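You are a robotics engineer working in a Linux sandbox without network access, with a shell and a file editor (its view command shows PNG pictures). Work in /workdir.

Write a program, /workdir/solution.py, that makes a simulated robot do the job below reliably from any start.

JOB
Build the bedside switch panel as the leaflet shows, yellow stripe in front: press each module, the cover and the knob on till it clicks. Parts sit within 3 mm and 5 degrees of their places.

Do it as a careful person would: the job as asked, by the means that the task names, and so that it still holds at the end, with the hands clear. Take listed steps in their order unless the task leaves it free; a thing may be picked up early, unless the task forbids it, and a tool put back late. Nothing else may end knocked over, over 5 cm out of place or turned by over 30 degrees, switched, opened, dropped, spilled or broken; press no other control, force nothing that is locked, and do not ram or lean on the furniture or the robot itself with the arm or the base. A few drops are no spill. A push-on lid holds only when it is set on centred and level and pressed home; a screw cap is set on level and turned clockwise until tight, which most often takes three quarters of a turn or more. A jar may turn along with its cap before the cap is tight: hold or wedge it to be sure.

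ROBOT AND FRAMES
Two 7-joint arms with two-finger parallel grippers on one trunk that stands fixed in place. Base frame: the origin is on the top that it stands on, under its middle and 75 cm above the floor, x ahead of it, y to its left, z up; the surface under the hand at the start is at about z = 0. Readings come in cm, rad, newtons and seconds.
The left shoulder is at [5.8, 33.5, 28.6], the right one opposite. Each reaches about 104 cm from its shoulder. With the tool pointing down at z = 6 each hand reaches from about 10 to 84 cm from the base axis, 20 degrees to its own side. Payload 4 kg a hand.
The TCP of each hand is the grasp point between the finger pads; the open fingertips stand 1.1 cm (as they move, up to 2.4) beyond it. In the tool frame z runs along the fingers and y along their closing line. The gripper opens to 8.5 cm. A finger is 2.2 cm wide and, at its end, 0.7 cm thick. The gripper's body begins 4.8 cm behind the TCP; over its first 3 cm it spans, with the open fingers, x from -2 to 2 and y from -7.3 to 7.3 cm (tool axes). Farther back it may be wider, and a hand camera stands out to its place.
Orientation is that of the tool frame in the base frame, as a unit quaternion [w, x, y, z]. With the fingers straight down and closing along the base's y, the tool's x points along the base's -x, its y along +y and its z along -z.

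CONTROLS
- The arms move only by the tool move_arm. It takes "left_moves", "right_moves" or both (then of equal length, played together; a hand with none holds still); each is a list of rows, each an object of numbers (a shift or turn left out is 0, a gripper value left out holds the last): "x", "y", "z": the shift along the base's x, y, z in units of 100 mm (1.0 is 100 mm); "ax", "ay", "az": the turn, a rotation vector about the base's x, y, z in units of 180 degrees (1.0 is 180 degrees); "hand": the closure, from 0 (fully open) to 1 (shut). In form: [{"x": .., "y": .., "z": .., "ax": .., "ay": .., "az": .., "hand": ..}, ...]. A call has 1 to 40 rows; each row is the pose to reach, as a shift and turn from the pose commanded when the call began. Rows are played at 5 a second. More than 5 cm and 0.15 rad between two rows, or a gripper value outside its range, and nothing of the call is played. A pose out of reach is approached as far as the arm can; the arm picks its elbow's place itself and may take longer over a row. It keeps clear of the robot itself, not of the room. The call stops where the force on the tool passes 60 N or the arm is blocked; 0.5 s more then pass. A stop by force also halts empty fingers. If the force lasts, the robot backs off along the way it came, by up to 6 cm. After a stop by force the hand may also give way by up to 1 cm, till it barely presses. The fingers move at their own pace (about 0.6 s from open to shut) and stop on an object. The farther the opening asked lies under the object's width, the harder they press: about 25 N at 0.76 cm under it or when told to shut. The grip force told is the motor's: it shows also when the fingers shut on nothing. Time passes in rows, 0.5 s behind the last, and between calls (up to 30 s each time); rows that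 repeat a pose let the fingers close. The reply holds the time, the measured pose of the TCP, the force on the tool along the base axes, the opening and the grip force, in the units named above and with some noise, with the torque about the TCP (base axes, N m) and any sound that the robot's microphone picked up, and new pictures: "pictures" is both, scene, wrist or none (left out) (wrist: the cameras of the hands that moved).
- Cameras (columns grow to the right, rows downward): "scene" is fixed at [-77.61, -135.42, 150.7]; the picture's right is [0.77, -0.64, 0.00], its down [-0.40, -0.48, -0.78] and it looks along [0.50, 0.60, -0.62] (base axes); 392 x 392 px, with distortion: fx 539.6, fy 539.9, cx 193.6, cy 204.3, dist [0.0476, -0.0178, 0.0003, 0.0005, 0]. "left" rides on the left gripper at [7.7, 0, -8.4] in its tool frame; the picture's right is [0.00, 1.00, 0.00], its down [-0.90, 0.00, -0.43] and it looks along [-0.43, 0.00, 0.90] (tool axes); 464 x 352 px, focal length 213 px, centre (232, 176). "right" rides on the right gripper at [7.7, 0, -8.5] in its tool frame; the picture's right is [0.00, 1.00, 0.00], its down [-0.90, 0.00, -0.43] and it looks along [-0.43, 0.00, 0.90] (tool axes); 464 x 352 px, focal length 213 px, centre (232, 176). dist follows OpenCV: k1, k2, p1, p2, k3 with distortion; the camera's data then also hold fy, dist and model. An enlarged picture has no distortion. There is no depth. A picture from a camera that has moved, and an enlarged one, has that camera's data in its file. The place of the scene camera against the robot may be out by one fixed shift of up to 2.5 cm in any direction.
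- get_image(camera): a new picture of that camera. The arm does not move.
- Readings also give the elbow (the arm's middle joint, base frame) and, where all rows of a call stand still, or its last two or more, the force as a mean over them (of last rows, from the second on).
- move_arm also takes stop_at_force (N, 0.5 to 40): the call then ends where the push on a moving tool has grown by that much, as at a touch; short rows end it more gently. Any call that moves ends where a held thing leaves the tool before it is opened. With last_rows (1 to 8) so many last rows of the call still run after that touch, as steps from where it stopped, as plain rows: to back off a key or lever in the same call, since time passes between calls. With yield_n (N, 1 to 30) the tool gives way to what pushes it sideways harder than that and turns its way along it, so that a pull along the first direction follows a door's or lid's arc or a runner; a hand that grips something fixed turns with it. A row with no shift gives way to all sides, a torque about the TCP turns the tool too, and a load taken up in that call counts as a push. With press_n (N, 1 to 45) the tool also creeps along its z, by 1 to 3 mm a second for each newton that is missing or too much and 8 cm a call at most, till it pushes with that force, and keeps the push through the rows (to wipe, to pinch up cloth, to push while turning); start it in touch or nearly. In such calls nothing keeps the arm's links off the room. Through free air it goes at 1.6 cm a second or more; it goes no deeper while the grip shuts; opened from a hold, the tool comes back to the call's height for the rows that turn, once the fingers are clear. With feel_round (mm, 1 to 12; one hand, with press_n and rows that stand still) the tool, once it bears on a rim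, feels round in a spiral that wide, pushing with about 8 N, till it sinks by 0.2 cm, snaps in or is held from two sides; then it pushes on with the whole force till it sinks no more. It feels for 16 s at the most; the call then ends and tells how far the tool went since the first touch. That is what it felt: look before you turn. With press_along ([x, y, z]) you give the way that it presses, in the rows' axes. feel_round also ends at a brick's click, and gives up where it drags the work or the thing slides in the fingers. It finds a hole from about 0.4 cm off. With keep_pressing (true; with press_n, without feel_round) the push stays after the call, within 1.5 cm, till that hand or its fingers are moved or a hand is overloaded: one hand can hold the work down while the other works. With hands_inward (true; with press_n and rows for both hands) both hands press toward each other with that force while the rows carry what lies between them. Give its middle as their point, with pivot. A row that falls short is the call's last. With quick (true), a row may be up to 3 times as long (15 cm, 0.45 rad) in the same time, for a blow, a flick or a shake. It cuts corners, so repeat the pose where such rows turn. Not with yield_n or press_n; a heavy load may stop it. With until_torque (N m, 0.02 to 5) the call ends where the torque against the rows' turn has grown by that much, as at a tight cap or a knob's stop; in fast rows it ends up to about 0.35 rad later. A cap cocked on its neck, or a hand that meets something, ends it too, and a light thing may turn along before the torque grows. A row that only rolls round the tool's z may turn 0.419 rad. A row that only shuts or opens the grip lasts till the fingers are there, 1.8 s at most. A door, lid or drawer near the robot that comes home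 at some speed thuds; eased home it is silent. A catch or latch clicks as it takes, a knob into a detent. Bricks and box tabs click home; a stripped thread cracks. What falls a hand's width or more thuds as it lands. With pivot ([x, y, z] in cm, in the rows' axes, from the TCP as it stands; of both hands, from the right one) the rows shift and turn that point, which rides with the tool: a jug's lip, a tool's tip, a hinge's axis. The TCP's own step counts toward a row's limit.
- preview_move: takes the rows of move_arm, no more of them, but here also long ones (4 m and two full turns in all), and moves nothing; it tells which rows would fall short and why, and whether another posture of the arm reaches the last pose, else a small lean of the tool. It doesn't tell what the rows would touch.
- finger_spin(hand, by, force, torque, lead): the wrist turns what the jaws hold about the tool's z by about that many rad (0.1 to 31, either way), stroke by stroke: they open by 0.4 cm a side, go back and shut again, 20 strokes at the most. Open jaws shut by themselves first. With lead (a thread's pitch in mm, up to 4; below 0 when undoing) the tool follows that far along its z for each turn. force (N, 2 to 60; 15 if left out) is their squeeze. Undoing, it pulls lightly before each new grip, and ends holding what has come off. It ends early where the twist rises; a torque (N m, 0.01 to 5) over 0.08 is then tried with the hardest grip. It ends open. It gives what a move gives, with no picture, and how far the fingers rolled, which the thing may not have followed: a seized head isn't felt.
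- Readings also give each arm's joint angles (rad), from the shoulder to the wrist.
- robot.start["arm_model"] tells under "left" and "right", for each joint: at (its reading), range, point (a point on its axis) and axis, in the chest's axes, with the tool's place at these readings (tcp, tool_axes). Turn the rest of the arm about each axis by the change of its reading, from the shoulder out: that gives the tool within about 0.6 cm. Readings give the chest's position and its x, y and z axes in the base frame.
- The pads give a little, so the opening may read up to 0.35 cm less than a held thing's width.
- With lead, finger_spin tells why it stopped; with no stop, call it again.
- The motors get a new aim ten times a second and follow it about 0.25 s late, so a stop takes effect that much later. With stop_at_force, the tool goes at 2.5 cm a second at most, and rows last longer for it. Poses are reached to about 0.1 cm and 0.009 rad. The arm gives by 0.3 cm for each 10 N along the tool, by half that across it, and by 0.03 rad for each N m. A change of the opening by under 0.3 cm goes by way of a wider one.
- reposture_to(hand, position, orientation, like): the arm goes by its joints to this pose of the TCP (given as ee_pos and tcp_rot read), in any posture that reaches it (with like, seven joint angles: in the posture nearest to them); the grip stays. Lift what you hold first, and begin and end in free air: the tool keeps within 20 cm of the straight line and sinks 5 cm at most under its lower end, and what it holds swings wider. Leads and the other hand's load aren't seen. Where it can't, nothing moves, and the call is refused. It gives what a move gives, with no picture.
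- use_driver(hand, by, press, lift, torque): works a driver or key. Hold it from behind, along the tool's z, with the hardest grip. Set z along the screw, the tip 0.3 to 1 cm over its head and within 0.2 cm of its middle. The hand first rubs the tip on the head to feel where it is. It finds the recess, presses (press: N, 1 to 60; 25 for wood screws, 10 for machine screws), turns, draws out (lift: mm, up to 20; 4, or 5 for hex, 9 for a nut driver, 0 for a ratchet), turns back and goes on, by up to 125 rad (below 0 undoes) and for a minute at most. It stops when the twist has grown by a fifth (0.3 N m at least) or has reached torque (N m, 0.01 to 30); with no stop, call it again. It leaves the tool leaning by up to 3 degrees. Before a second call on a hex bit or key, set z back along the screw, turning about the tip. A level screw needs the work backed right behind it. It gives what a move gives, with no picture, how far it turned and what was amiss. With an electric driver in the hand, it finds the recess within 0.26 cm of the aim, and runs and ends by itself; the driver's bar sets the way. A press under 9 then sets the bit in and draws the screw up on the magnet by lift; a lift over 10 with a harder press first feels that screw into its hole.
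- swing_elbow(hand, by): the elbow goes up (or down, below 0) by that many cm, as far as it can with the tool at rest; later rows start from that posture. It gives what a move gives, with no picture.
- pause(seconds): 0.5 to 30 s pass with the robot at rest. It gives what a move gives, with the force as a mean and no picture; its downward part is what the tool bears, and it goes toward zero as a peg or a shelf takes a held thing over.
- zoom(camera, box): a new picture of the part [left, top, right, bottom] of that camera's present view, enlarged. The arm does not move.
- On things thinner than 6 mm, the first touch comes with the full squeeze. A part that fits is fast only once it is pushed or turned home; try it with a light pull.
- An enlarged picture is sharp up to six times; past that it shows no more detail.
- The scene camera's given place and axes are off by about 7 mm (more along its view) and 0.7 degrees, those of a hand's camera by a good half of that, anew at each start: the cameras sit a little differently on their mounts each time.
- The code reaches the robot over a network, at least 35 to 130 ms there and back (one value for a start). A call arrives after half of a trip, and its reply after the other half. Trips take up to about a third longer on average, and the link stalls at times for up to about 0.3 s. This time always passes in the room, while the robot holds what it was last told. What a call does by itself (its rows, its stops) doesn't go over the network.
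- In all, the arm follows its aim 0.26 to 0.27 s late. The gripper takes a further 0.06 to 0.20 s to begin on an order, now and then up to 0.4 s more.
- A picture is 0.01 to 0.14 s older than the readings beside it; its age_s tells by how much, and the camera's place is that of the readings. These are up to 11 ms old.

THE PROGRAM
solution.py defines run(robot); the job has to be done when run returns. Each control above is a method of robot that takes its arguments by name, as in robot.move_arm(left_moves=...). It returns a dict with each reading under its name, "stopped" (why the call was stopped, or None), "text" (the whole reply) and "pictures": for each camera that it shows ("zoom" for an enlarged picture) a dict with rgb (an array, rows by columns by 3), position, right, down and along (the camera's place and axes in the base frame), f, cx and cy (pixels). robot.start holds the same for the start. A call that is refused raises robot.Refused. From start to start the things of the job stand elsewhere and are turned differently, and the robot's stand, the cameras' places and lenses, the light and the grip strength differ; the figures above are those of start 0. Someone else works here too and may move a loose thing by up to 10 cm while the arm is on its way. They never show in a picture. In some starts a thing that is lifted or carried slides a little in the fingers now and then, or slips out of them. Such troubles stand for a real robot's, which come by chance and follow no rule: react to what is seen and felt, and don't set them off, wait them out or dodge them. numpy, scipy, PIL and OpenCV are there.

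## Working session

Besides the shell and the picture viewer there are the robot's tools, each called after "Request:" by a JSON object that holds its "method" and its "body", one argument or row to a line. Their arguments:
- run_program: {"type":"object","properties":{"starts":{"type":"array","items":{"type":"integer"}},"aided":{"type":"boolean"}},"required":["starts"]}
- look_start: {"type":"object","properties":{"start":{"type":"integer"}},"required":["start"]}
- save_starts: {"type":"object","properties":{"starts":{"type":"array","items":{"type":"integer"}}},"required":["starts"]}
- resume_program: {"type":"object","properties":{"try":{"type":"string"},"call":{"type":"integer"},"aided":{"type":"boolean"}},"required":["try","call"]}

Start 0 reads:
time_s: 0.0
left_ee_pos: [49.41, 22.64, 30.03]
left_tcp_rot: [0.0, 0.0, 1.0, 0.0]
left_wrist_force: [-0.2, -0.3, 0.7]
left_wrist_torque: [0.02, -0.01, 0.0]
left_finger_gap: 8.51
left_grip_force: 0.1
left_joint angles: [-0.461, 0.613, -1.223, 1.438, 0.574, 1.485, 2.391]
left_elbow: [26.94, 44.55, 63.51]
right_ee_pos: [43.36, -15.31, 34.1]
right_tcp_rot: [0.0, 0.0, 1.0, 0.0]
right_wrist_force: [-0.1, -0.6, 0.1]
right_wrist_torque: [0.05, 0.0, -0.02]
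right_finger_gap: 8.5
right_grip_force: 0.1
right_joint angles: [-0.084, 0.325, -0.738, 1.445, 0.218, 1.454, 2.489]
right_elbow: [19.04, -34.88, 68.5]
chest position: [0.01, 0.0, 28.57]
chest axes: [[1.0, 0.0, 0.0], [0.0, 1.0, 0.0], [0.0, 0.0, 1.0]]
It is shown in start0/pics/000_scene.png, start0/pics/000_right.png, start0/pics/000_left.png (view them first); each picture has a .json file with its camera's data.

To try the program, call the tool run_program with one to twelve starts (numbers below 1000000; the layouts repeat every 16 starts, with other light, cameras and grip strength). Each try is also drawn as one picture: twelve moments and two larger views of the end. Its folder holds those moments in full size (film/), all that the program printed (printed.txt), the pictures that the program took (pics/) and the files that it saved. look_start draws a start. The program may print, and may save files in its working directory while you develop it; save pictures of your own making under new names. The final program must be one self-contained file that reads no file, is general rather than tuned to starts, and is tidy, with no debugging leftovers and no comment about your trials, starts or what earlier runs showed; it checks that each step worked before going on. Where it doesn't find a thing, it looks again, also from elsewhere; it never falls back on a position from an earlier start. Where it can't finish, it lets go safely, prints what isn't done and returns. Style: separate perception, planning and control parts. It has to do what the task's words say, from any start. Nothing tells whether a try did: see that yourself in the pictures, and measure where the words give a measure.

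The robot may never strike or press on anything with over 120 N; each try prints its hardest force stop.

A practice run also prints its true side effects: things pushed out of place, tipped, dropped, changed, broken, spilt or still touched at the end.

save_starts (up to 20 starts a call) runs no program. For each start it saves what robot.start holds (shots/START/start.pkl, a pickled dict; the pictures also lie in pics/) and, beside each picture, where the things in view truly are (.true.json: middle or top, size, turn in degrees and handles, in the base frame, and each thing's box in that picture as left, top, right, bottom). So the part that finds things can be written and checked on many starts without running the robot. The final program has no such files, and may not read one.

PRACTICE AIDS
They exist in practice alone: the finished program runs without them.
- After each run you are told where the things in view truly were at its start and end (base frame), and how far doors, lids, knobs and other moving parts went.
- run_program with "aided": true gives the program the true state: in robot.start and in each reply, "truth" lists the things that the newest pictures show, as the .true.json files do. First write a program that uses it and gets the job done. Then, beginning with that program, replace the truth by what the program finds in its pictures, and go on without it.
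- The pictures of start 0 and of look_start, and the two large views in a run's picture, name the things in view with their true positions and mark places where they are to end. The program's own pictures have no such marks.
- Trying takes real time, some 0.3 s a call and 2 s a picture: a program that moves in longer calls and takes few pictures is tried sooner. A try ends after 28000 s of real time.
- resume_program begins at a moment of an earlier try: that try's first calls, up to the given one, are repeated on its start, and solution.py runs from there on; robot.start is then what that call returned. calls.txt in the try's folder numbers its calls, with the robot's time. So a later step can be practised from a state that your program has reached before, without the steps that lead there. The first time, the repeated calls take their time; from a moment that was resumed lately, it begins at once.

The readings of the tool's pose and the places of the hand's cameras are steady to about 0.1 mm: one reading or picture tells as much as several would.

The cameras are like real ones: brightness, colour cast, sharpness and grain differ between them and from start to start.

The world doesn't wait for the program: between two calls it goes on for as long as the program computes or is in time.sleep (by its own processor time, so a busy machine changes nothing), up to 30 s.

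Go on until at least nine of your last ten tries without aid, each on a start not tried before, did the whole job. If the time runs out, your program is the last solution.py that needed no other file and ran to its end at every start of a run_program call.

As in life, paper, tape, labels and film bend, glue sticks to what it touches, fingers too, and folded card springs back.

```bash
cd /workdir; ls -laR . | head -50; cat start0/pics/*.json; nproc; free -g; python3 -c "import cv2, scipy, numpy; print(cv2.__version__, scipy.__version__, numpy.__version__)"; python3 --version
```

```text
.:
total 16
drwxr-xr-x  4 agent agent 4096 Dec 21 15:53 .
drwxr-xr-x 22 root  root  4096 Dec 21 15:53 ..
drwxr-xr-x  2 agent agent 4096 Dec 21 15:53 pics
drwxr-xr-x  3 agent agent 4096 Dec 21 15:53 start0

./pics:
total 8
drwxr-xr-x 2 agent agent 4096 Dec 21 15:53 .
drwxr-xr-x 4 agent agent 4096 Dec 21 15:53 ..

./start0:
total 12
drwxr-xr-x 3 agent agent 4096 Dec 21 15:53 .
drwxr-xr-x 4 agent agent 4096 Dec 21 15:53 ..
drwxr-xr-x 2 agent agent 4096 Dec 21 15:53 pics

./start0/pics:
total 672
drwxr-xr-x 2 agent agent   4096 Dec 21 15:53 .
drwxr-xr-x 3 agent agent   4096 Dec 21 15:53 ..
-rw-r--r-- 1 agent agent    191 Jan  1  1970 000_left.json
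-rw-r--r-- 1 agent agent 203165 Jan  1  1970 000_left.png
-rw-r--r-- 1 agent agent    193 Jan  1  1970 000_right.json
-rw-r--r-- 1 agent agent 223660 Jan  1  1970 000_right.png
-rw-r--r-- 1 agent agent    276 Jan  1  1970 000_scene.json
-rw-r--r-- 1 agent agent 235925 Jan  1  1970 000_scene.png
{"position": [41.82, 22.67, 38.6], "right": [-0.0011, 1.0, 0.0007], "down": [0.9027, 0.0006, 0.4301], "along": [0.4301, 0.0011, -0.9027], "f": 213.0, "cx": 232.0, "cy": 176.0, "age_s": 0.043}{"position": [35.75, -15.28, 42.61], "right": [-0.0009, 1.0, 0.0013], "down": [0.9027, 0.0003, 0.4303], "along": [0.4303, 0.0017, -0.9027], "f": 213.0, "cx": 232.0, "cy": 176.0, "age_s": 0.022}{"position": [-77.61, -135.42, 150.7], "right": [0.7685, -0.6398, 0.0], "down": [-0.3989, -0.4791, -0.7819], "along": [0.5003, 0.6009, -0.6234], "f": 539.6, "cx": 193.6, "cy": 204.3, "fy": 539.9, "dist": [0.0476, -0.0178, 0.0003, 0.0005, 0], "model": "radial", "age_s": 0.062}2
               total        used        free      shared  buff/cache   available
Mem:               3           0           3           0           0           3
Swap:              0           0           0
4.12.0 1.16.1 2.3.5
Python 3.13.15
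```

View /workdir/start0/pics/000_scene.png

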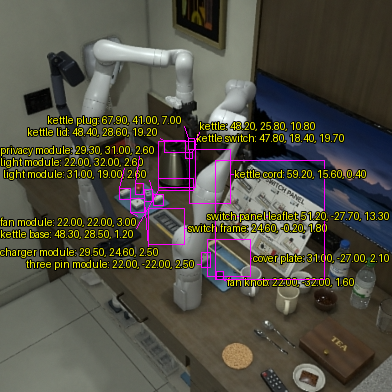

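View /workdir/start0/pics/000_right.png

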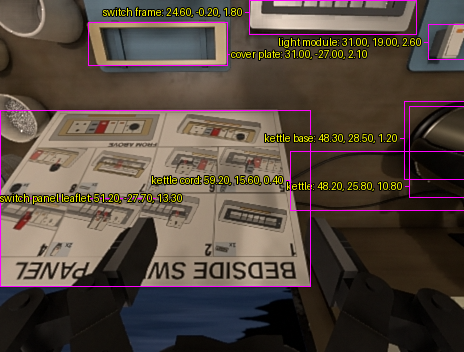

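View /workdir/start0/pics/000_left.png

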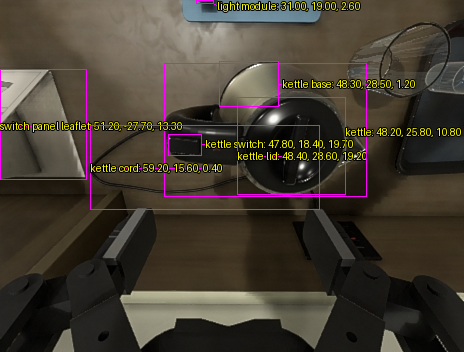

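Request:
{"method": "save_starts", "body": {
  "starts": [0,1,2,3,4,5,6,7,8,9,10,11,12,13,14,15]
}}

```text
shots/0: start.pkl, pics/000_scene.true.json, pics/000_right.true.json, pics/000_left.true.json
shots/1: start.pkl, pics/000_scene.true.json, pics/000_right.true.json, pics/000_left.true.json
shots/2: start.pkl, pics/000_scene.true.json, pics/000_right.true.json, pics/000_left.true.json
shots/3: start.pkl, pics/000_scene.true.json, pics/000_right.true.json, pics/000_left.true.json
shots/4: start.pkl, pics/000_scene.true.json, pics/000_right.true.json, pics/000_left.true.json
shots/5: start.pkl, pics/000_scene.true.json, pics/000_right.true.json, pics/000_left.true.json
shots/6: start.pkl, pics/000_scene.true.json, pics/000_right.true.json, pics/000_left.true.json
shots/7: start.pkl, pics/000_scene.true.json, pics/000_right.true.json, pics/000_left.true.json
shots/8: start.pkl, pics/000_scene.true.json, pics/000_right.true.json, pics/000_left.true.json
shots/9: start.pkl, pics/000_scene.true.json, pics/000_right.true.json, pics/000_left.true.json
shots/10: start.pkl, pics/000_scene.true.json, pics/000_right.true.json, pics/000_left.true.json
shots/11: start.pkl, pics/000_scene.true.json, pics/000_right.true.json, pics/000_left.true.json
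shots/12: start.pkl, pics/000_scene.true.json, pics/000_right.true.json, pics/000_left.true.json
shots/13: start.pkl, pics/000_scene.true.json, pics/000_right.true.json, pics/000_left.true.json
shots/14: start.pkl, pics/000_scene.true.json, pics/000_right.true.json, pics/000_left.true.json
shots/15: start.pkl, pics/000_scene.true.json, pics/000_right.true.json, pics/000_left.true.json
```

```bash
cd /workdir; ls shots/0/pics; cat shots/0/pics/000_scene.true.json; echo; python3 -c "
import pickle
d=pickle.load(open('shots/0/start.pkl','rb'))
for k,v in d.items():
    if k=='pictures':
        for c,p in v.items(): print(c,{a:(b if a!='rgb' else b.shape) for a,b in p.items()})
    else: print(k,repr(v))
"
```

```text
000_left.json
000_left.png
000_left.true.json
000_right.json
000_right.png
000_right.true.json
000_scene.json
000_scene.png
000_scene.true.json
{"time_s": 0.0, "things": [{"name": "switch frame", "centre": [24.6, -0.2, 1.8], "size": [24.4, 9.4, 3.5], "yaw": -91.0, "tilt": 0, "foot_top_z": [0.0, 3.5], "box": [148, 208, 184, 244]}, {"name": "fan module", "centre": [22.0, 22.0, 3.0], "size": [4.4, 4.5, 4.3], "yaw": -90.0, "tilt": 0, "foot_top_z": [0.8, 5.1], "box": [130, 198, 144, 212]}, {"name": "light module", "centre": [31.0, 19.0, 2.6], "size": [2.2, 4.5, 3.6], "yaw": -90.0, "tilt": 0, "foot_top_z": [0.8, 4.4], "box": [153, 194, 163, 205]}, {"name": "light module", "centre": [22.0, 32.0, 2.6], "size": [2.2, 4.5, 3.6], "yaw": -90.0, "tilt": 0, "foot_top_z": [0.8, 4.4], "box": [119, 188, 130, 199]}, {"name": "privacy module", "centre": [29.3, 31.0, 2.6], "size": [2.2, 4.5, 3.6], "yaw": -52.0, "tilt": 0, "foot_top_z": [0.8, 4.4], "box": [135, 183, 143, 194]}, {"name": "charger module", "centre": [29.5, 24.6, 2.5], "size": [2.2, 4.5, 3.3], "yaw": 158.0, "tilt":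 0, "foot_top_z": [0.8, 4.1], "box": [144, 189, 152, 201]}, {"name": "three pin module", "centre": [22.0, -22.0, 2.5], "size": [4.4, 4.5, 3.3], "yaw": -90.0, "tilt": 0, "foot_top_z": [0.8, 4.1], "box": [201, 252, 210, 267]}, {"name": "fan knob", "centre": [22.0, -32.0, 1.6], "size": [2.6, 2.6, 1.6], "yaw": -90.0, "tilt": 0, "foot_top_z": [0.8, 2.4], "box": [216, 271, 223, 279]}, {"name": "cover plate", "centre": [31.0, -27.0, 2.1], "size": [21.6, 5.9, 1.0], "yaw": -90.0, "tilt": 0, "foot_top_z": [1.6, 2.6], "box": [207, 239, 250, 276]}, {"name": "kettle switch", "centre": [47.8, 18.4, 19.7], "handles": [[47.8, 17.4, 20.1]], "moves": "turns", "axis": [1.0, -0.05, 0.0], "pivot": [47.9, 19.8, 20.3], "now": 0.0, "shut_open": [0.0, 14.0], "box": [185, 152, 192, 158]}, {"name": "kettle lid", "centre": [48.4, 28.6, 19.2], "handles": [[48.4, 28.6, 20.0]], "moves": "turns", "axis": [1.0, -0.05, 0.0], "pivot": [48.1, 23.7, 19.9], "now": -0.0, "shut_open": [0.0, 80.0], "box": [164, 140, 185, 152]}, {"name": "kettle", "centre": [48.2, 25.8, 10.8], "size": [21.1, 15.6, 18.5], "yaw": -93.0, "tilt": 0, "foot_top_z": [1.5, 20.0], "handles": [[47.7, 16.4, 12.7]], "box": [158, 141, 195, 187]}, {"name": "switch panel leaflet", "centre": [51.2, -27.7, 13.3], "size": [42.0, 19.3, 26.5], "yaw": -90.0, "tilt": 0, "foot_top_z": [0.0, 26.5], "box": [215, 160, 324, 279]}, {"name": "kettle base", "centre": [48.3, 28.5, 1.2], "size": [16.6, 16.6, 2.4], "yaw": -93.0, "tilt": 0, "foot_top_z": [0.0, 2.4], "box": [158, 178, 193, 190]}, {"name": "kettle cord", "centre": [59.2, 15.6, 0.4], "corners": [[67.9, 41.0, 3.3], [62.6, 38.6, 0.3], [57.0, -3.0, 0.3], [61.1, -4.3, 0.3]], "top_z": 4.1, "box": [189, 149, 230, 203]}, {"name": "kettle plug", "centre": [67.9, 41.0, 7.0], "size": [3.7, 4.1, 2.5], "yaw":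 -90.0, "tilt": 90, "foot_top_z": [5.0, 9.1], "box": [188, 138, 194, 149]}]}
stopped None
text 'time_s: 0.0\nleft_ee_pos: [49.41, 22.64, 30.03]\nleft_tcp_rot: [0.0, 0.0, 1.0, 0.0]\nleft_wrist_force: [-0.2, -0.3, 0.7]\nleft_wrist_torque: [0.02, -0.01, 0.0]\nleft_finger_gap: 8.51\nleft_grip_force: 0.1\nleft_joint angles: [-0.461, 0.613, -1.223, 1.438, 0.574, 1.485, 2.391]\nleft_elbow: [26.94, 44.55, 63.51]\nright_ee_pos: [43.36, -15.31, 34.1]\nright_tcp_rot: [0.0, 0.0, 1.0, 0.0]\nright_wrist_force: [-0.1, -0.6, 0.1]\nright_wrist_torque: [0.05, 0.0, -0.02]\nright_finger_gap: 8.5\nright_grip_force: 0.1\nright_joint angles: [-0.084, 0.325, -0.738, 1.445, 0.218, 1.454, 2.489]\nright_elbow: [19.04, -34.88, 68.5]\nchest position: [0.01, 0.0, 28.57]\nchest axes: [[1.0, 0.0, 0.0], [0.0, 1.0, 0.0], [0.0, 0.0, 1.0]]'
time_s 0.0
left_ee_pos [49.41, 22.64, 30.03]
left_tcp_rot [0.0, 0.0, 1.0, 0.0]
left_wrist_force [-0.2, -0.3, 0.7]
left_wrist_torque [0.02, -0.01, 0.0]
left_finger_gap 8.51
left_grip_force 0.1
left_joint angles [-0.461, 0.613, -1.223, 1.438, 0.574, 1.485, 2.391]
left_elbow [26.94, 44.55, 63.51]
right_ee_pos [43.36, -15.31, 34.1]
right_tcp_rot [0.0, 0.0, 1.0, 0.0]
right_wrist_force [-0.1, -0.6, 0.1]
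right_wrist_torque [0.05, 0.0, -0.02]
right_finger_gap 8.5
right_grip_force 0.1
right_joint angles [-0.084, 0.325, -0.738, 1.445, 0.218, 1.454, 2.489]
right_elbow [19.04, -34.88, 68.5]
chest position [0.01, 0.0, 28.57]
chest axes [[1.0, 0.0, 0.0], [0.0, 1.0, 0.0], [0.0, 0.0, 1.0]]
scene {'position': array([ -77.61, -135.42,  150.7 ]), 'right': array([ 0.7685, -0.6398,  0.    ]), 'down': array([-0.3989, -0.4791, -0.7819]), 'along': array([ 0.5003,  0.6009, -0.6234]), 'f': 539.6, 'cx': 193.6, 'cy': 204.3, 'fy': 539.9, 'dist': array([ 0.0476, -0.0178,  0.0003,  0.0005,  0.    ]), 'model': 'radial', 'age_s': 0.062, 'rgb': (392, 392, 3)}
right {'position': array([ 35.75, -15.28,  42.61]), 'right': array([-9.0e-04,  1.0e+00,  1.3e-03]), 'down': array([9.027e-01, 3.000e-04, 4.303e-01]), 'along': array([ 0.4303,  0.0017, -0.9027]), 'f': 213.0, 'cx': 232.0, 'cy': 176.0, 'age_s': 0.022, 'rgb': (352, 464, 3)}
left {'position': array([41.82, 22.67, 38.6 ]), 'right': array([-1.1e-03,  1.0e+00,  7.0e-04]), 'down': array([9.027e-01, 6.000e-04, 4.301e-01]), 'along': array([ 0.4301,  0.0011, -0.9027]), 'f': 213.0, 'cx': 232.0, 'cy': 176.0, 'age_s': 0.043, 'rgb': (352, 464, 3)}
arm_model {'left': {'at': [-0.46094, 0.61348, -1.22417, 1.43798, 0.57491, 1.48475, 2.39197], 'range': [[-3.05433, 3.05433], [-2.19911, 2.19911], [-3.05433, 3.05433], [0.03491, 2.53073], [-3.05433, 3.05433], [-2.04204, 2.04204], [-3.05433, 3.05433]], 'point': [[6.0, 33.0, -12.83], [5.76, 33.48, 0.0], [16.33, 39.44, 17.21], [26.83, 44.41, 34.75], [41.69, 29.86, 33.32], [49.41, 22.65, 32.41], [49.4, 22.64, 15.66]], 'axis': [[0.0, 0.0, -1.0], [-0.4447, 0.8957, 0.0], [0.5156, 0.256, 0.8177], [0.5378, 0.6462, -0.5415], [0.7295, -0.6787, -0.0855], [0.6812, 0.7321, 0.0004], [0.0006, 0.0, -1.0]], 'slides': [False, False, False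, False, False, False, False], 'tcp': [49.41, 22.64, 1.46], 'tool_axes': [[-1.0, -0.0003, -0.0006], [-0.0003, 1.0, 0.0], [0.0006, 0.0, -1.0]]}, 'right': {'at': [-0.08378, 0.32533, -0.73758, 1.44566, 0.21817, 1.45351, 2.48832], 'range': [[-3.05433, 3.05433], [-2.19911, 2.19911], [-3.05433, 3.05433], [0.03491, 2.53073], [-3.05433, 3.05433], [-2.04204, 2.04204], [-3.05433, 3.05433]], 'point': [[6.0, -33.0, -12.83], [5.96, -33.54, 0.0], [12.6, -34.73, 19.94], [18.94, -34.79, 40.01], [35.02, -21.71, 37.72], [43.36, -15.3, 36.49], [43.36, -15.28, 19.74]], 'axis': [[0.0, 0.0, 1.0], [0.0836, 0.9965, 0.0], [-0.3185, 0.0267, -0.9475], [-0.5731, 0.7908, 0.215], [-0.7889, -0.6034, 0.1164], [-0.6075, 0.7943, 0.0001], [-0.0004, -0.0004, 1.0]], 'slides': [False, False, False, False, False, False, False], 'tcp': [43.36, -15.28, 5.54], 'tool_axes': [[-1.0, 0.0003, -0.0004], [0.0003, 1.0, 0.0004], [0.0004, 0.0004, -1.0]]}}
```

```bash
cd /workdir; python3 -c "
import pickle,json
for s in range(16):
    d=pickle.load(open(f'shots/{s}/start.pkl','rb'))
    print('== start',s,d['left_ee_pos'],d['left_tcp_rot'],d['right_ee_pos'],d['right_tcp_rot'],d['chest position'],d['pictures']['scene']['position'],d['pictures']['scene']['f'], d['pictures']['left']['f'],d['pictures']['right']['f'])
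    seen=set()
    for c in ['scene','left','right']:
      t=json.load(open(f'shots/{s}/pics/000_{c}.true.json'))
      for x in t['things']:
        k=(x['name'],tuple(x['centre']))
        if k in seen: continue
        seen.add(k)
        if 'kettle ' in x['name']: continue
        print('   ',x['name'],x['centre'],x.get('size'),x.get('yaw'),x.get('tilt'),x.get('foot_top_z'))
"
```

```text
== start 0 [49.41, 22.64, 30.03] [0.0, 0.0, 1.0, 0.0] [43.36, -15.31, 34.1] [0.0, 0.0, 1.0, 0.0] [0.01, 0.0, 28.57] [ -77.61 -135.42  150.7 ] 539.6 213.0 213.0
    switch frame [24.6, -0.2, 1.8] [24.4, 9.4, 3.5] -91.0 0 [0.0, 3.5]
    fan module [22.0, 22.0, 3.0] [4.4, 4.5, 4.3] -90.0 0 [0.8, 5.1]
    light module [31.0, 19.0, 2.6] [2.2, 4.5, 3.6] -90.0 0 [0.8, 4.4]
    light module [22.0, 32.0, 2.6] [2.2, 4.5, 3.6] -90.0 0 [0.8, 4.4]
    privacy module [29.3, 31.0, 2.6] [2.2, 4.5, 3.6] -52.0 0 [0.8, 4.4]
    charger module [29.5, 24.6, 2.5] [2.2, 4.5, 3.3] 158.0 0 [0.8, 4.1]
    three pin module [22.0, -22.0, 2.5] [4.4, 4.5, 3.3] -90.0 0 [0.8, 4.1]
    fan knob [22.0, -32.0, 1.6] [2.6, 2.6, 1.6] -90.0 0 [0.8, 2.4]
    cover plate [31.0, -27.0, 2.1] [21.6, 5.9, 1.0] -90.0 0 [1.6, 2.6]
    kettle [48.2, 25.8, 10.8] [21.1, 15.6, 18.5] -93.0 0 [1.5, 20.0]
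    switch panel leaflet [51.2, -27.7, 13.3] [42.0, 19.3, 26.5] -90.0 0 [0.0, 26.5]
== start 1 [45.35, 51.17, 26.96] [0.0, 0.0, 1.0, 0.0] [37.41, 3.86, 31.15] [0.0, 0.0, 1.0, 0.0] [0.0, -0.0, 28.57] [-28.51  65.82  74.05] 318.0 213.0 213.0
    switch frame [19.2, 8.8, 1.8] [24.4, 9.4, 3.5] -85.0 0 [0.0, 3.5]
    fan module [18.1, 32.9, 3.0] [4.4, 4.5, 4.3] -166.0 0 [0.8, 5.1]
    light module [26.0, 29.0, 2.6] [2.2, 4.5, 3.6] -90.0 0 [0.8, 4.4]
    light module [17.0, 42.0, 2.6] [2.2, 4.5, 3.6] -90.0 0 [0.8, 4.4]
    privacy module [26.0, 42.0, 2.6] [2.2, 4.5, 3.6] -90.0 0 [0.8, 4.4]
    charger module [26.0, 35.5, 2.5] [2.2, 4.5, 3.3] -90.0 0 [0.8, 4.1]
    three pin module [17.0, -12.0, 2.5] [4.4, 4.5, 3.3] -90.0 0 [0.8, 4.1]
    fan knob [17.0, -22.0, 1.6] [2.6, 2.6, 1.6] -90.0 0 [0.8, 2.4]
    cover plate [26.0, -17.0, 2.1] [21.6, 5.9, 1.0] -90.0 0 [1.6, 2.6]
    spray trigger [41.9, 70.3, 16.7] None None None None
    kettle [43.2, 35.8, 10.8] [21.1, 15.6, 18.5] -93.0 0 [1.5, 20.0]
    glass [35.5, 54.4, 5.0] [8.0, 7.8, 10.0] -70.0 0 [0.0, 10.0]
== start 2 [40.85, 21.05, 28.62] [0.0, 0.0, 1.0, 0.0] [42.44, -17.75, 32.28] [0.001, 0.0, 1.0, 0.001] [0.01, -0.0, 28.59] [ -48.17 -111.13  121.43] 539.6 213.0 213.0
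    switch frame [24.7, -0.3, 1.8] [24.4, 9.4, 3.5] -93.0 0 [0.0, 3.5]
    fan module [22.0, 22.0, 3.0] [4.4, 4.5, 4.3] -90.0 0 [0.8, 5.1]
    light module [31.0, 19.0, 2.6] [2.2, 4.5, 3.6] -90.0 0 [0.8, 4.4]
    light module [22.4, 31.0, 2.6] [2.2, 4.5, 3.6] -147.0 0 [0.8, 4.4]
    privacy module [31.0, 32.0, 2.6] [2.2, 4.5, 3.6] -90.0 0 [0.8, 4.4]
    charger module [31.8, 25.4, 2.5] [2.2, 4.5, 3.3] 149.0 0 [0.8, 4.1]
    three pin module [22.0, -22.0, 2.5] [4.4, 4.5, 3.3] -90.0 0 [0.8, 4.1]
    fan knob [22.0, -32.0, 1.6] [2.6, 2.6, 1.6] -90.0 0 [0.8, 2.4]
    cover plate [31.0, -27.0, 2.1] [21.6, 5.9, 1.0] -90.0 0 [1.6, 2.6]
    kettle [48.2, 25.8, 10.8] [21.1, 15.6, 18.5] -93.0 0 [1.5, 20.0]
    switch panel leaflet [51.2, -27.5, 13.3] [42.0, 19.3, 26.5] -90.0 0 [0.0, 26.5]
    module board [26.5, 25.5, 0.4] [20.0, 17.0, 0.8] -90.0 0 [0.0, 0.8]
== start 3 [45.18, 43.5, 33.86] [0.0, 0.0, 1.0, 0.0] [45.47, -6.74, 29.27] [0.0, 0.001, 1.0, 0.001] [-0.0, 0.0, 28.57] [-26.92  70.93 112.71] 539.6 213.0 213.0
    switch frame [23.7, 5.6, 1.8] [24.4, 9.4, 3.5] -164.0 0 [0.0, 3.5]
    fan module [22.0, 32.0, 3.0] [4.4, 4.5, 4.3] -90.0 0 [0.8, 5.1]
    light module [31.0, 29.0, 2.6] [2.2, 4.5, 3.6] -90.0 0 [0.8, 4.4]
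    light module [22.0, 42.0, 2.6] [2.2, 4.5, 3.6] -90.0 0 [0.8, 4.4]
    privacy module [29.5, 41.2, 2.6] [2.2, 4.5, 3.6] -63.0 0 [0.8, 4.4]
    charger module [31.0, 35.5, 2.5] [2.2, 4.5, 3.3] -90.0 0 [0.8, 4.1]
    three pin module [22.0, -12.0, 2.5] [4.4, 4.5, 3.3] -90.0 0 [0.8, 4.1]
    fan knob [22.0, -22.0, 1.6] [2.6, 2.6, 1.6] -90.0 0 [0.8, 2.4]
    cover plate [31.0, -17.0, 2.1] [21.6, 5.9, 1.0] -90.0 0 [1.6, 2.6]
    switch panel leaflet [51.2, -17.5, 13.3] [42.0, 19.3, 26.5] -90.0 0 [0.0, 26.5]
    kettle [48.2, 35.8, 10.8] [21.1, 15.6, 18.5] -93.0 0 [1.5, 20.0]
    spray trigger [43.7, 69.3, 16.7] None None None None
    glass [40.5, 54.4, 5.0] [8.0, 7.8, 10.0] -70.0 0 [0.0, 10.0]
== start 4 [53.77, 7.83, 34.03] [0.0, 0.0, 1.0, 0.0] [36.97, -27.41, 33.61] [0.001, 0.001, 1.0, 0.0] [0.0, 0.0, 28.57] [ -61.62 -102.87  116.72] 539.6 213.0 213.0
    switch frame [20.7, -5.8, 1.8] [24.4, 9.4, 3.5] -91.0 0 [0.0, 3.5]
    fan module [17.0, 17.0, 3.0] [4.4, 4.5, 4.3] -90.0 0 [0.8, 5.1]
    light module [25.1, 15.7, 2.6] [2.2, 4.5, 3.6] 12.0 0 [0.8, 4.4]
    light module [17.0, 27.0, 2.6] [2.2, 4.5, 3.6] -90.0 0 [0.8, 4.4]
    privacy module [26.0, 27.0, 2.6] [2.2, 4.5, 3.6] -90.0 0 [0.8, 4.4]
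    charger module [24.5, 22.0, 2.5] [2.2, 4.5, 3.3] 137.0 0 [0.8, 4.1]
    three pin module [17.5, -26.8, 2.5] [4.4, 4.5, 3.3] -88.0 0 [0.8, 4.1]
    fan knob [17.9, -36.8, 1.6] [2.6, 2.6, 1.6] -88.0 0 [0.8, 2.4]
    cover plate [26.7, -31.5, 2.1] [21.6, 5.9, 1.0] -88.0 0 [1.6, 2.6]
    switch panel leaflet [44.1, -32.0, 13.3] [42.0, 19.3, 26.5] -89.0 0 [0.0, 26.5]
    kettle [43.2, 20.8, 10.8] [21.1, 15.6, 18.5] -93.0 0 [1.5, 20.0]
    cover board [22.2, -31.7, 0.8] [23.0, 17.0, 1.6] -88.0 0 [0.0, 1.6]
== start 5 [45.23, 8.28, 27.54] [0.0, 0.0, 1.0, 0.0] [45.71, -29.43, 24.88] [0.001, 0.001, 1.0, 0.0] [-0.01, -0.0, 28.58] [ -48.34 -106.99  127.63] 539.6 213.0 213.0
    switch frame [23.9, -5.5, 1.8] [24.4, 9.4, 3.5] 180.0 0 [0.0, 3.5]
    fan module [17.0, 17.0, 3.0] [4.4, 4.5, 4.3] -90.0 0 [0.8, 5.1]
    light module [25.8, 15.9, 2.6] [2.2, 4.5, 3.6] -90.0 0 [0.8, 4.4]
    light module [17.0, 27.0, 2.6] [2.2, 4.5, 3.6] -90.0 0 [0.8, 4.4]
    privacy module [26.0, 27.0, 2.6] [2.2, 4.5, 3.6] -90.0 0 [0.8, 4.4]
    charger module [24.7, 21.0, 2.5] [2.2, 4.5, 3.3] -45.0 0 [0.8, 4.1]
    three pin module [17.6, -26.4, 2.5] [4.4, 4.5, 3.3] -88.0 0 [0.8, 4.1]
    fan knob [17.9, -36.4, 1.6] [2.6, 2.6, 1.6] -88.0 0 [0.8, 2.4]
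    cover plate [26.8, -31.2, 2.1] [21.6, 5.9, 1.0] -88.0 0 [1.6, 2.6]
    switch panel leaflet [46.2, -32.5, 13.3] [42.0, 19.3, 26.5] -90.0 0 [0.0, 26.5]
    kettle [43.2, 20.8, 10.8] [21.1, 15.6, 18.5] -93.0 0 [1.5, 20.0]
    spare socket switch [59.1, -50.3, 6.4] None None None None
== start 6 [42.51, 17.57, 28.63] [0.0, 0.0, 1.0, 0.0] [43.23, -15.59, 30.4] [0.0, 0.0, 1.0, 0.0] [0.01, -0.0, 28.58] [-15.72 -79.64 108.31] 539.6 213.0 213.0
    switch frame [21.0, 0.0, 1.8] [24.4, 9.4, 3.5] -90.0 0 [0.0, 3.5]
    fan module [17.0, 22.0, 3.0] [4.4, 4.5, 4.3] -90.0 0 [0.8, 5.1]
    light module [26.0, 19.0, 2.6] [2.2, 4.5, 3.6] -90.0 0 [0.8, 4.4]
    light module [17.0, 32.0, 2.6] [2.2, 4.5, 3.6] -90.0 0 [0.8, 4.4]
    privacy module [26.0, 32.0, 2.6] [2.2, 4.5, 3.6] -90.0 0 [0.8, 4.4]
    charger module [26.0, 25.5, 2.5] [2.2, 4.5, 3.3] -90.0 0 [0.8, 4.1]
    fan knob [17.0, -32.0, 1.6] [2.6, 2.6, 1.6] -90.0 0 [0.8, 2.4]
    cover plate [26.0, -27.0, 2.1] [21.6, 5.9, 1.0] -90.0 0 [1.6, 2.6]
    kettle [43.2, 25.8, 10.8] [21.1, 15.6, 18.5] -93.0 0 [1.5, 20.0]
    switch panel leaflet [46.2, -27.5, 13.3] [42.0, 19.3, 26.5] -90.0 0 [0.0, 26.5]
    module board [21.5, 25.5, 0.4] [20.0, 17.0, 0.8] -90.0 0 [0.0, 0.8]
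    glass [35.5, 44.4, 5.0] [8.0, 7.8, 10.0] -70.0 0 [0.0, 10.0]
== start 7 [58.84, 8.34, 27.46] [0.0, 0.0, 1.0, 0.0] [46.49, -40.89, 30.79] [0.001, 0.0, 1.0, 0.0] [-0.01, -0.01, 28.58] [-8.54 37.95 75.11] 341.4 213.0 213.0
    switch frame [24.5, -10.7, 1.8] [24.4, 9.4, 3.5] -91.0 0 [0.0, 3.5]
    fan module [23.1, 14.0, 3.0] [4.4, 4.5, 4.3] -80.0 0 [0.8, 5.1]
    light module [31.0, 9.0, 2.6] [2.2, 4.5, 3.6] -90.0 0 [0.8, 4.4]
    light module [21.2, 21.4, 2.6] [2.2, 4.5, 3.6] -178.0 0 [0.8, 4.4]
    privacy module [30.0, 22.5, 2.6] [2.2, 4.5, 3.6] -49.0 0 [0.8, 4.4]
    charger module [29.7, 14.9, 2.5] [2.2, 4.5, 3.3] -62.0 0 [0.8, 4.1]
    three pin module [22.0, -32.0, 2.5] [4.4, 4.5, 3.3] -90.0 0 [0.8, 4.1]
    fan knob [22.0, -42.0, 1.6] [2.6, 2.6, 1.6] -90.0 0 [0.8, 2.4]
    cover plate [31.0, -37.0, 2.1] [21.6, 5.9, 1.0] -90.0 0 [1.6, 2.6]
    switch panel leaflet [47.7, -36.7, 13.3] [42.0, 19.3, 26.5] -88.0 0 [0.0, 26.5]
    kettle [48.2, 15.8, 10.8] [21.1, 15.6, 18.5] -93.0 0 [1.5, 20.0]
== start 8 [49.06, 32.12, 35.56] [0.001, -0.001, 1.0, 0.0] [43.56, -14.64, 31.34] [0.0, 0.0, 1.0, 0.0] [-0.0, -0.01, 28.58] [-20.22  66.98 113.21] 539.6 213.0 213.0
    switch frame [21.6, -1.9, 1.8] [24.4, 9.4, 3.5] -172.0 0 [0.0, 3.5]
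    fan module [23.3, 28.7, 3.0] [4.4, 4.5, 4.3] -163.0 0 [0.8, 5.1]
    light module [31.0, 24.0, 2.6] [2.2, 4.5, 3.6] -90.0 0 [0.8, 4.4]
    light module [21.6, 35.6, 2.6] [2.2, 4.5, 3.6] 23.0 0 [0.8, 4.4]
    privacy module [29.3, 37.8, 2.6] [2.2, 4.5, 3.6] -157.0 0 [0.8, 4.4]
    charger module [29.8, 29.2, 2.5] [2.2, 4.5, 3.3] 34.0 0 [0.8, 4.1]
    three pin module [22.0, -17.0, 2.5] [4.4, 4.5, 3.3] -90.0 0 [0.8, 4.1]
    fan knob [22.0, -27.0, 1.6] [2.6, 2.6, 1.6] -90.0 0 [0.8, 2.4]
    cover plate [31.0, -22.0, 2.1] [21.6, 5.9, 1.0] -90.0 0 [1.6, 2.6]
    switch panel leaflet [51.2, -22.5, 13.3] [42.0, 19.3, 26.5] -90.0 0 [0.0, 26.5]
    kettle [48.2, 30.8, 10.8] [21.1, 15.6, 18.5] -93.0 0 [1.5, 20.0]
    spray trigger [46.0, 62.6, 16.7] None None None None
    cover board [26.5, -22.0, 0.8] [23.0, 17.0, 1.6] -90.0 0 [0.0, 1.6]
== start 9 [43.59, 32.51, 26.27] [0.001, 0.0, 1.0, 0.0] [37.19, -5.62, 35.61] [0.0, 0.0, 1.0, 0.0] [-0.01, 0.01, 28.58] [-17.96  65.16  63.64] 463.5 213.0 213.0
    switch frame [27.0, 4.0, 1.8] [24.4, 9.4, 3.5] 10.0 0 [0.0, 3.5]
    fan module [23.3, 25.9, 3.0] [4.4, 4.5, 4.3] -176.0 0 [0.8, 5.1]
    light module [31.0, 24.0, 2.6] [2.2, 4.5, 3.6] -90.0 0 [0.8, 4.4]
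    light module [22.0, 37.0, 2.6] [2.2, 4.5, 3.6] -90.0 0 [0.8, 4.4]
    privacy module [31.0, 37.0, 2.6] [2.2, 4.5, 3.6] -90.0 0 [0.8, 4.4]
    charger module [31.0, 30.5, 2.5] [2.2, 4.5, 3.3] -90.0 0 [0.8, 4.1]
    three pin module [22.0, -17.0, 2.5] [4.4, 4.5, 3.3] -90.0 0 [0.8, 4.1]
    fan knob [22.0, -27.0, 1.6] [2.6, 2.6, 1.6] -90.0 0 [0.8, 2.4]
    cover plate [31.0, -22.0, 2.1] [21.6, 5.9, 1.0] -90.0 0 [1.6, 2.6]
    kettle [48.2, 30.8, 10.8] [21.1, 15.6, 18.5] -93.0 0 [1.5, 20.0]
    glass [40.5, 49.4, 5.0] [8.0, 7.8, 10.0] -70.0 0 [0.0, 10.0]
    module board [26.5, 30.5, 0.4] [20.0, 17.0, 0.8] -90.0 0 [0.0, 0.8]
== start 10 [48.91, 23.71, 28.5] [0.0, 0.0, 1.0, 0.0] [41.76, -19.26, 32.46] [0.001, 0.0, 1.0, 0.001] [-0.0, -0.02, 28.58] [-42.36 -85.87 145.85] 539.6 213.0 213.0
    switch frame [12.6, 1.0, 1.8] [24.4, 9.4, 3.5] -87.0 0 [0.0, 3.5]
    fan module [22.0, 22.0, 3.0] [4.4, 4.5, 4.3] -90.0 0 [0.8, 5.1]
    light module [31.0, 19.0, 2.6] [2.2, 4.5, 3.6] -90.0 0 [0.8, 4.4]
    light module [20.8, 30.4, 2.6] [2.2, 4.5, 3.6] 163.0 0 [0.8, 4.4]
    privacy module [31.0, 32.0, 2.6] [2.2, 4.5, 3.6] -90.0 0 [0.8, 4.4]
    charger module [30.3, 26.9, 2.5] [2.2, 4.5, 3.3] 121.0 0 [0.8, 4.1]
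    fan knob [22.0, -32.0, 1.6] [2.6, 2.6, 1.6] -90.0 0 [0.8, 2.4]
    cover plate [31.0, -27.0, 2.1] [21.6, 5.9, 1.0] -90.0 0 [1.6, 2.6]
    kettle [48.2, 25.8, 10.8] [21.1, 15.6, 18.5] -93.0 0 [1.5, 20.0]
    switch panel leaflet [49.8, -27.3, 13.3] [42.0, 19.3, 26.5] -91.0 0 [0.0, 26.5]
    glass [40.5, 44.4, 5.0] [8.0, 7.8, 10.0] -70.0 0 [0.0, 10.0]
    module board [26.5, 25.5, 0.4] [20.0, 17.0, 0.8] -90.0 0 [0.0, 0.8]
== start 11 [44.86, 52.68, 32.94] [0.0, 0.0, 1.0, 0.0] [37.62, -0.48, 25.96] [0.0, 0.0, 1.0, 0.0] [0.01, 0.0, 28.57] [-42.7   73.46 112.09] 539.6 213.0 213.0
    switch frame [18.9, 8.9, 1.8] [24.4, 9.4, 3.5] 176.0 0 [0.0, 3.5]
    fan module [22.0, 32.0, 3.0] [4.4, 4.5, 4.3] -90.0 0 [0.8, 5.1]
    light module [31.0, 29.0, 2.6] [2.2, 4.5, 3.6] -90.0 0 [0.8, 4.4]
    light module [22.0, 42.0, 2.6] [2.2, 4.5, 3.6] -90.0 0 [0.8, 4.4]
    privacy module [29.2, 41.8, 2.6] [2.2, 4.5, 3.6] -69.0 0 [0.8, 4.4]
    charger module [31.0, 35.5, 2.5] [2.2, 4.5, 3.3] -90.0 0 [0.8, 4.1]
    three pin module [22.0, -12.0, 2.5] [4.4, 4.5, 3.3] -90.0 0 [0.8, 4.1]
    fan knob [22.0, -22.0, 1.6] [2.6, 2.6, 1.6] -90.0 0 [0.8, 2.4]
    cover plate [31.0, -17.0, 2.1] [21.6, 5.9, 1.0] -90.0 0 [1.6, 2.6]
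    spray trigger [52.6, 65.9, 16.7] None None None None
    switch panel leaflet [51.2, -17.5, 13.3] [42.0, 19.3, 26.5] -90.0 0 [0.0, 26.5]
    glass [40.5, 54.4, 5.0] [8.0, 7.8, 10.0] -70.0 0 [0.0, 10.0]
    kettle [48.2, 35.8, 10.8] [21.1, 15.6, 18.5] -93.0 0 [1.5, 20.0]
    spray bottle [50.5, 65.1, 10.3] [6.7, 4.3, 19.9] -160.0 0 [0.4, 20.3]
== start 12 [50.2, 20.78, 26.57] [0.0, 0.0, 1.0, 0.0] [43.5, -14.85, 30.68] [0.0, 0.0, 1.0, 0.0] [-0.01, 0.02, 28.58] [ -3.95   8.03 100.17] 380.4 213.0 213.0
    switch frame [19.8, -1.0, 1.8] [24.4, 9.4, 3.5] 4.0 0 [0.0, 3.5]
    fan module [21.7, 20.1, 3.0] [4.4, 4.5, 4.3] 106.0 0 [0.8, 5.1]
    light module [29.6, 20.6, 2.6] [2.2, 4.5, 3.6] 32.0 0 [0.8, 4.4]
    light module [22.0, 32.0, 2.6] [2.2, 4.5, 3.6] -90.0 0 [0.8, 4.4]
    privacy module [31.0, 32.0, 2.6] [2.2, 4.5, 3.6] -90.0 0 [0.8, 4.4]
    charger module [31.0, 25.5, 2.5] [2.2, 4.5, 3.3] -90.0 0 [0.8, 4.1]
    three pin module [22.6, -20.8, 2.5] [4.4, 4.5, 3.3] -89.0 0 [0.8, 4.1]
    fan knob [22.8, -30.7, 1.6] [2.6, 2.6, 1.6] -89.0 0 [0.8, 2.4]
    cover plate [31.7, -25.6, 2.1] [21.6, 5.9, 1.0] -89.0 0 [1.6, 2.6]
    kettle [48.2, 25.8, 10.8] [21.1, 15.6, 18.5] -93.0 0 [1.5, 20.0]
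    switch panel leaflet [51.2, -27.5, 13.3] [42.0, 19.3, 26.5] -90.0 0 [0.0, 26.5]
== start 13 [43.77, 14.15, 30.74] [0.0, 0.0, 1.0, 0.0] [42.28, -18.06, 28.6] [0.0, 0.0, 1.0, 0.0] [-0.02, -0.0, 28.59] [ -54.13 -114.41  112.42] 539.6 213.0 213.0
    switch frame [20.1, -1.5, 1.8] [24.4, 9.4, 3.5] -88.0 0 [0.0, 3.5]
    fan module [17.0, 22.0, 3.0] [4.4, 4.5, 4.3] -90.0 0 [0.8, 5.1]
    light module [26.0, 19.0, 2.6] [2.2, 4.5, 3.6] -90.0 0 [0.8, 4.4]
    light module [17.0, 32.0, 2.6] [2.2, 4.5, 3.6] -90.0 0 [0.8, 4.4]
    privacy module [26.0, 32.0, 2.6] [2.2, 4.5, 3.6] -90.0 0 [0.8, 4.4]
    charger module [26.0, 25.5, 2.5] [2.2, 4.5, 3.3] -90.0 0 [0.8, 4.1]
    fan knob [17.0, -32.0, 1.6] [2.6, 2.6, 1.6] -90.0 0 [0.8, 2.4]
    cover plate [26.0, -27.0, 2.1] [21.6, 5.9, 1.0] -90.0 0 [1.6, 2.6]
    switch panel leaflet [45.4, -27.7, 13.3] [42.0, 19.3, 26.5] -90.0 0 [0.0, 26.5]
    kettle [43.2, 25.8, 10.8] [21.1, 15.6, 18.5] -93.0 0 [1.5, 20.0]
    cover board [21.5, -27.0, 0.8] [23.0, 17.0, 1.6] -90.0 0 [0.0, 1.6]
    spare socket switch [59.1, -45.3, 6.4] None None None None
== start 14 [39.03, 37.8, 32.93] [0.0, 0.0, 1.0, 0.0] [37.48, -3.1, 31.34] [0.0, 0.0, 1.0, 0.0] [0.0, -0.0, 28.58] [ -4.48  -2.63 103.63] 359.5 213.0 213.0
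    switch frame [21.0, 10.0, 1.8] [24.4, 9.4, 3.5] -90.0 0 [0.0, 3.5]
    fan module [17.0, 32.0, 3.0] [4.4, 4.5, 4.3] -90.0 0 [0.8, 5.1]
    light module [26.0, 29.0, 2.6] [2.2, 4.5, 3.6] -90.0 0 [0.8, 4.4]
    light module [17.0, 42.0, 2.6] [2.2, 4.5, 3.6] -90.0 0 [0.8, 4.4]
    privacy module [26.0, 42.0, 2.6] [2.2, 4.5, 3.6] -90.0 0 [0.8, 4.4]
    charger module [26.0, 35.5, 2.5] [2.2, 4.5, 3.3] -90.0 0 [0.8, 4.1]
    three pin module [17.0, -12.0, 2.5] [4.4, 4.5, 3.3] -90.0 0 [0.8, 4.1]
    fan knob [17.0, -22.0, 1.6] [2.6, 2.6, 1.6] -90.0 0 [0.8, 2.4]
    cover plate [26.0, -17.0, 2.1] [21.6, 5.9, 1.0] -90.0 0 [1.6, 2.6]
    kettle [43.2, 35.8, 10.8] [21.1, 15.6, 18.5] -93.0 0 [1.5, 20.0]
    switch panel leaflet [46.5, -17.3, 13.3] [42.0, 19.3, 26.5] -90.0 0 [0.0, 26.5]
    glass [35.5, 54.4, 5.0] [8.0, 7.8, 10.0] -70.0 0 [0.0, 10.0]
    module board [21.5, 35.5, 0.4] [20.0, 17.0, 0.8] -90.0 0 [0.0, 0.8]
== start 15 [44.28, 12.36, 31.99] [0.0, 0.0, 1.0, 0.0] [46.15, -28.71, 27.7] [0.001, 0.001, 1.0, 0.0] [-0.01, -0.01, 28.57] [-47.22 -79.98  97.11] 531.7 213.0 213.0
    switch frame [14.4, -5.9, 1.8] [24.4, 9.4, 3.5] 92.0 0 [0.0, 3.5]
    fan module [23.7, 17.4, 3.0] [4.4, 4.5, 4.3] -150.0 0 [0.8, 5.1]
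    light module [31.0, 14.0, 2.6] [2.2, 4.5, 3.6] -90.0 0 [0.8, 4.4]
    light module [22.0, 27.0, 2.6] [2.2, 4.5, 3.6] -90.0 0 [0.8, 4.4]
    privacy module [31.0, 27.0, 2.6] [2.2, 4.5, 3.6] -90.0 0 [0.8, 4.4]
    charger module [30.1, 21.5, 2.5] [2.2, 4.5, 3.3] 26.0 0 [0.8, 4.1]
    three pin module [22.0, -27.0, 2.5] [4.4, 4.5, 3.3] -90.0 0 [0.8, 4.1]
    fan knob [22.0, -37.0, 1.6] [2.6, 2.6, 1.6] -90.0 0 [0.8, 2.4]
    cover plate [31.0, -32.0, 2.1] [21.6, 5.9, 1.0] -90.0 0 [1.6, 2.6]
    switch panel leaflet [51.2, -32.5, 13.3] [42.0, 19.3, 26.5] -90.0 0 [0.0, 26.5]
    kettle [48.2, 20.8, 10.8] [21.1, 15.6, 18.5] -93.0 0 [1.5, 20.0]
    cover board [26.5, -32.0, 0.8] [23.0, 17.0, 1.6] -90.0 0 [0.0, 1.6]
```

```bash
cd /workdir; mkdir -p view; python3 -c "
import pickle,json,numpy as np
from PIL import Image
for g in range(4):
    ims=[pickle.load(open(f'shots/{s}/start.pkl','rb'))['pictures']['scene']['rgb'] for s in range(4*g,4*g+4)]
    m=np.vstack([np.hstack(ims[:2]),np.hstack(ims[2:])])
    Image.fromarray(m).resize((1568,1568),Image.LANCZOS).save(f'view/scenes{g}.png')
"
```

```text
(no output)
```

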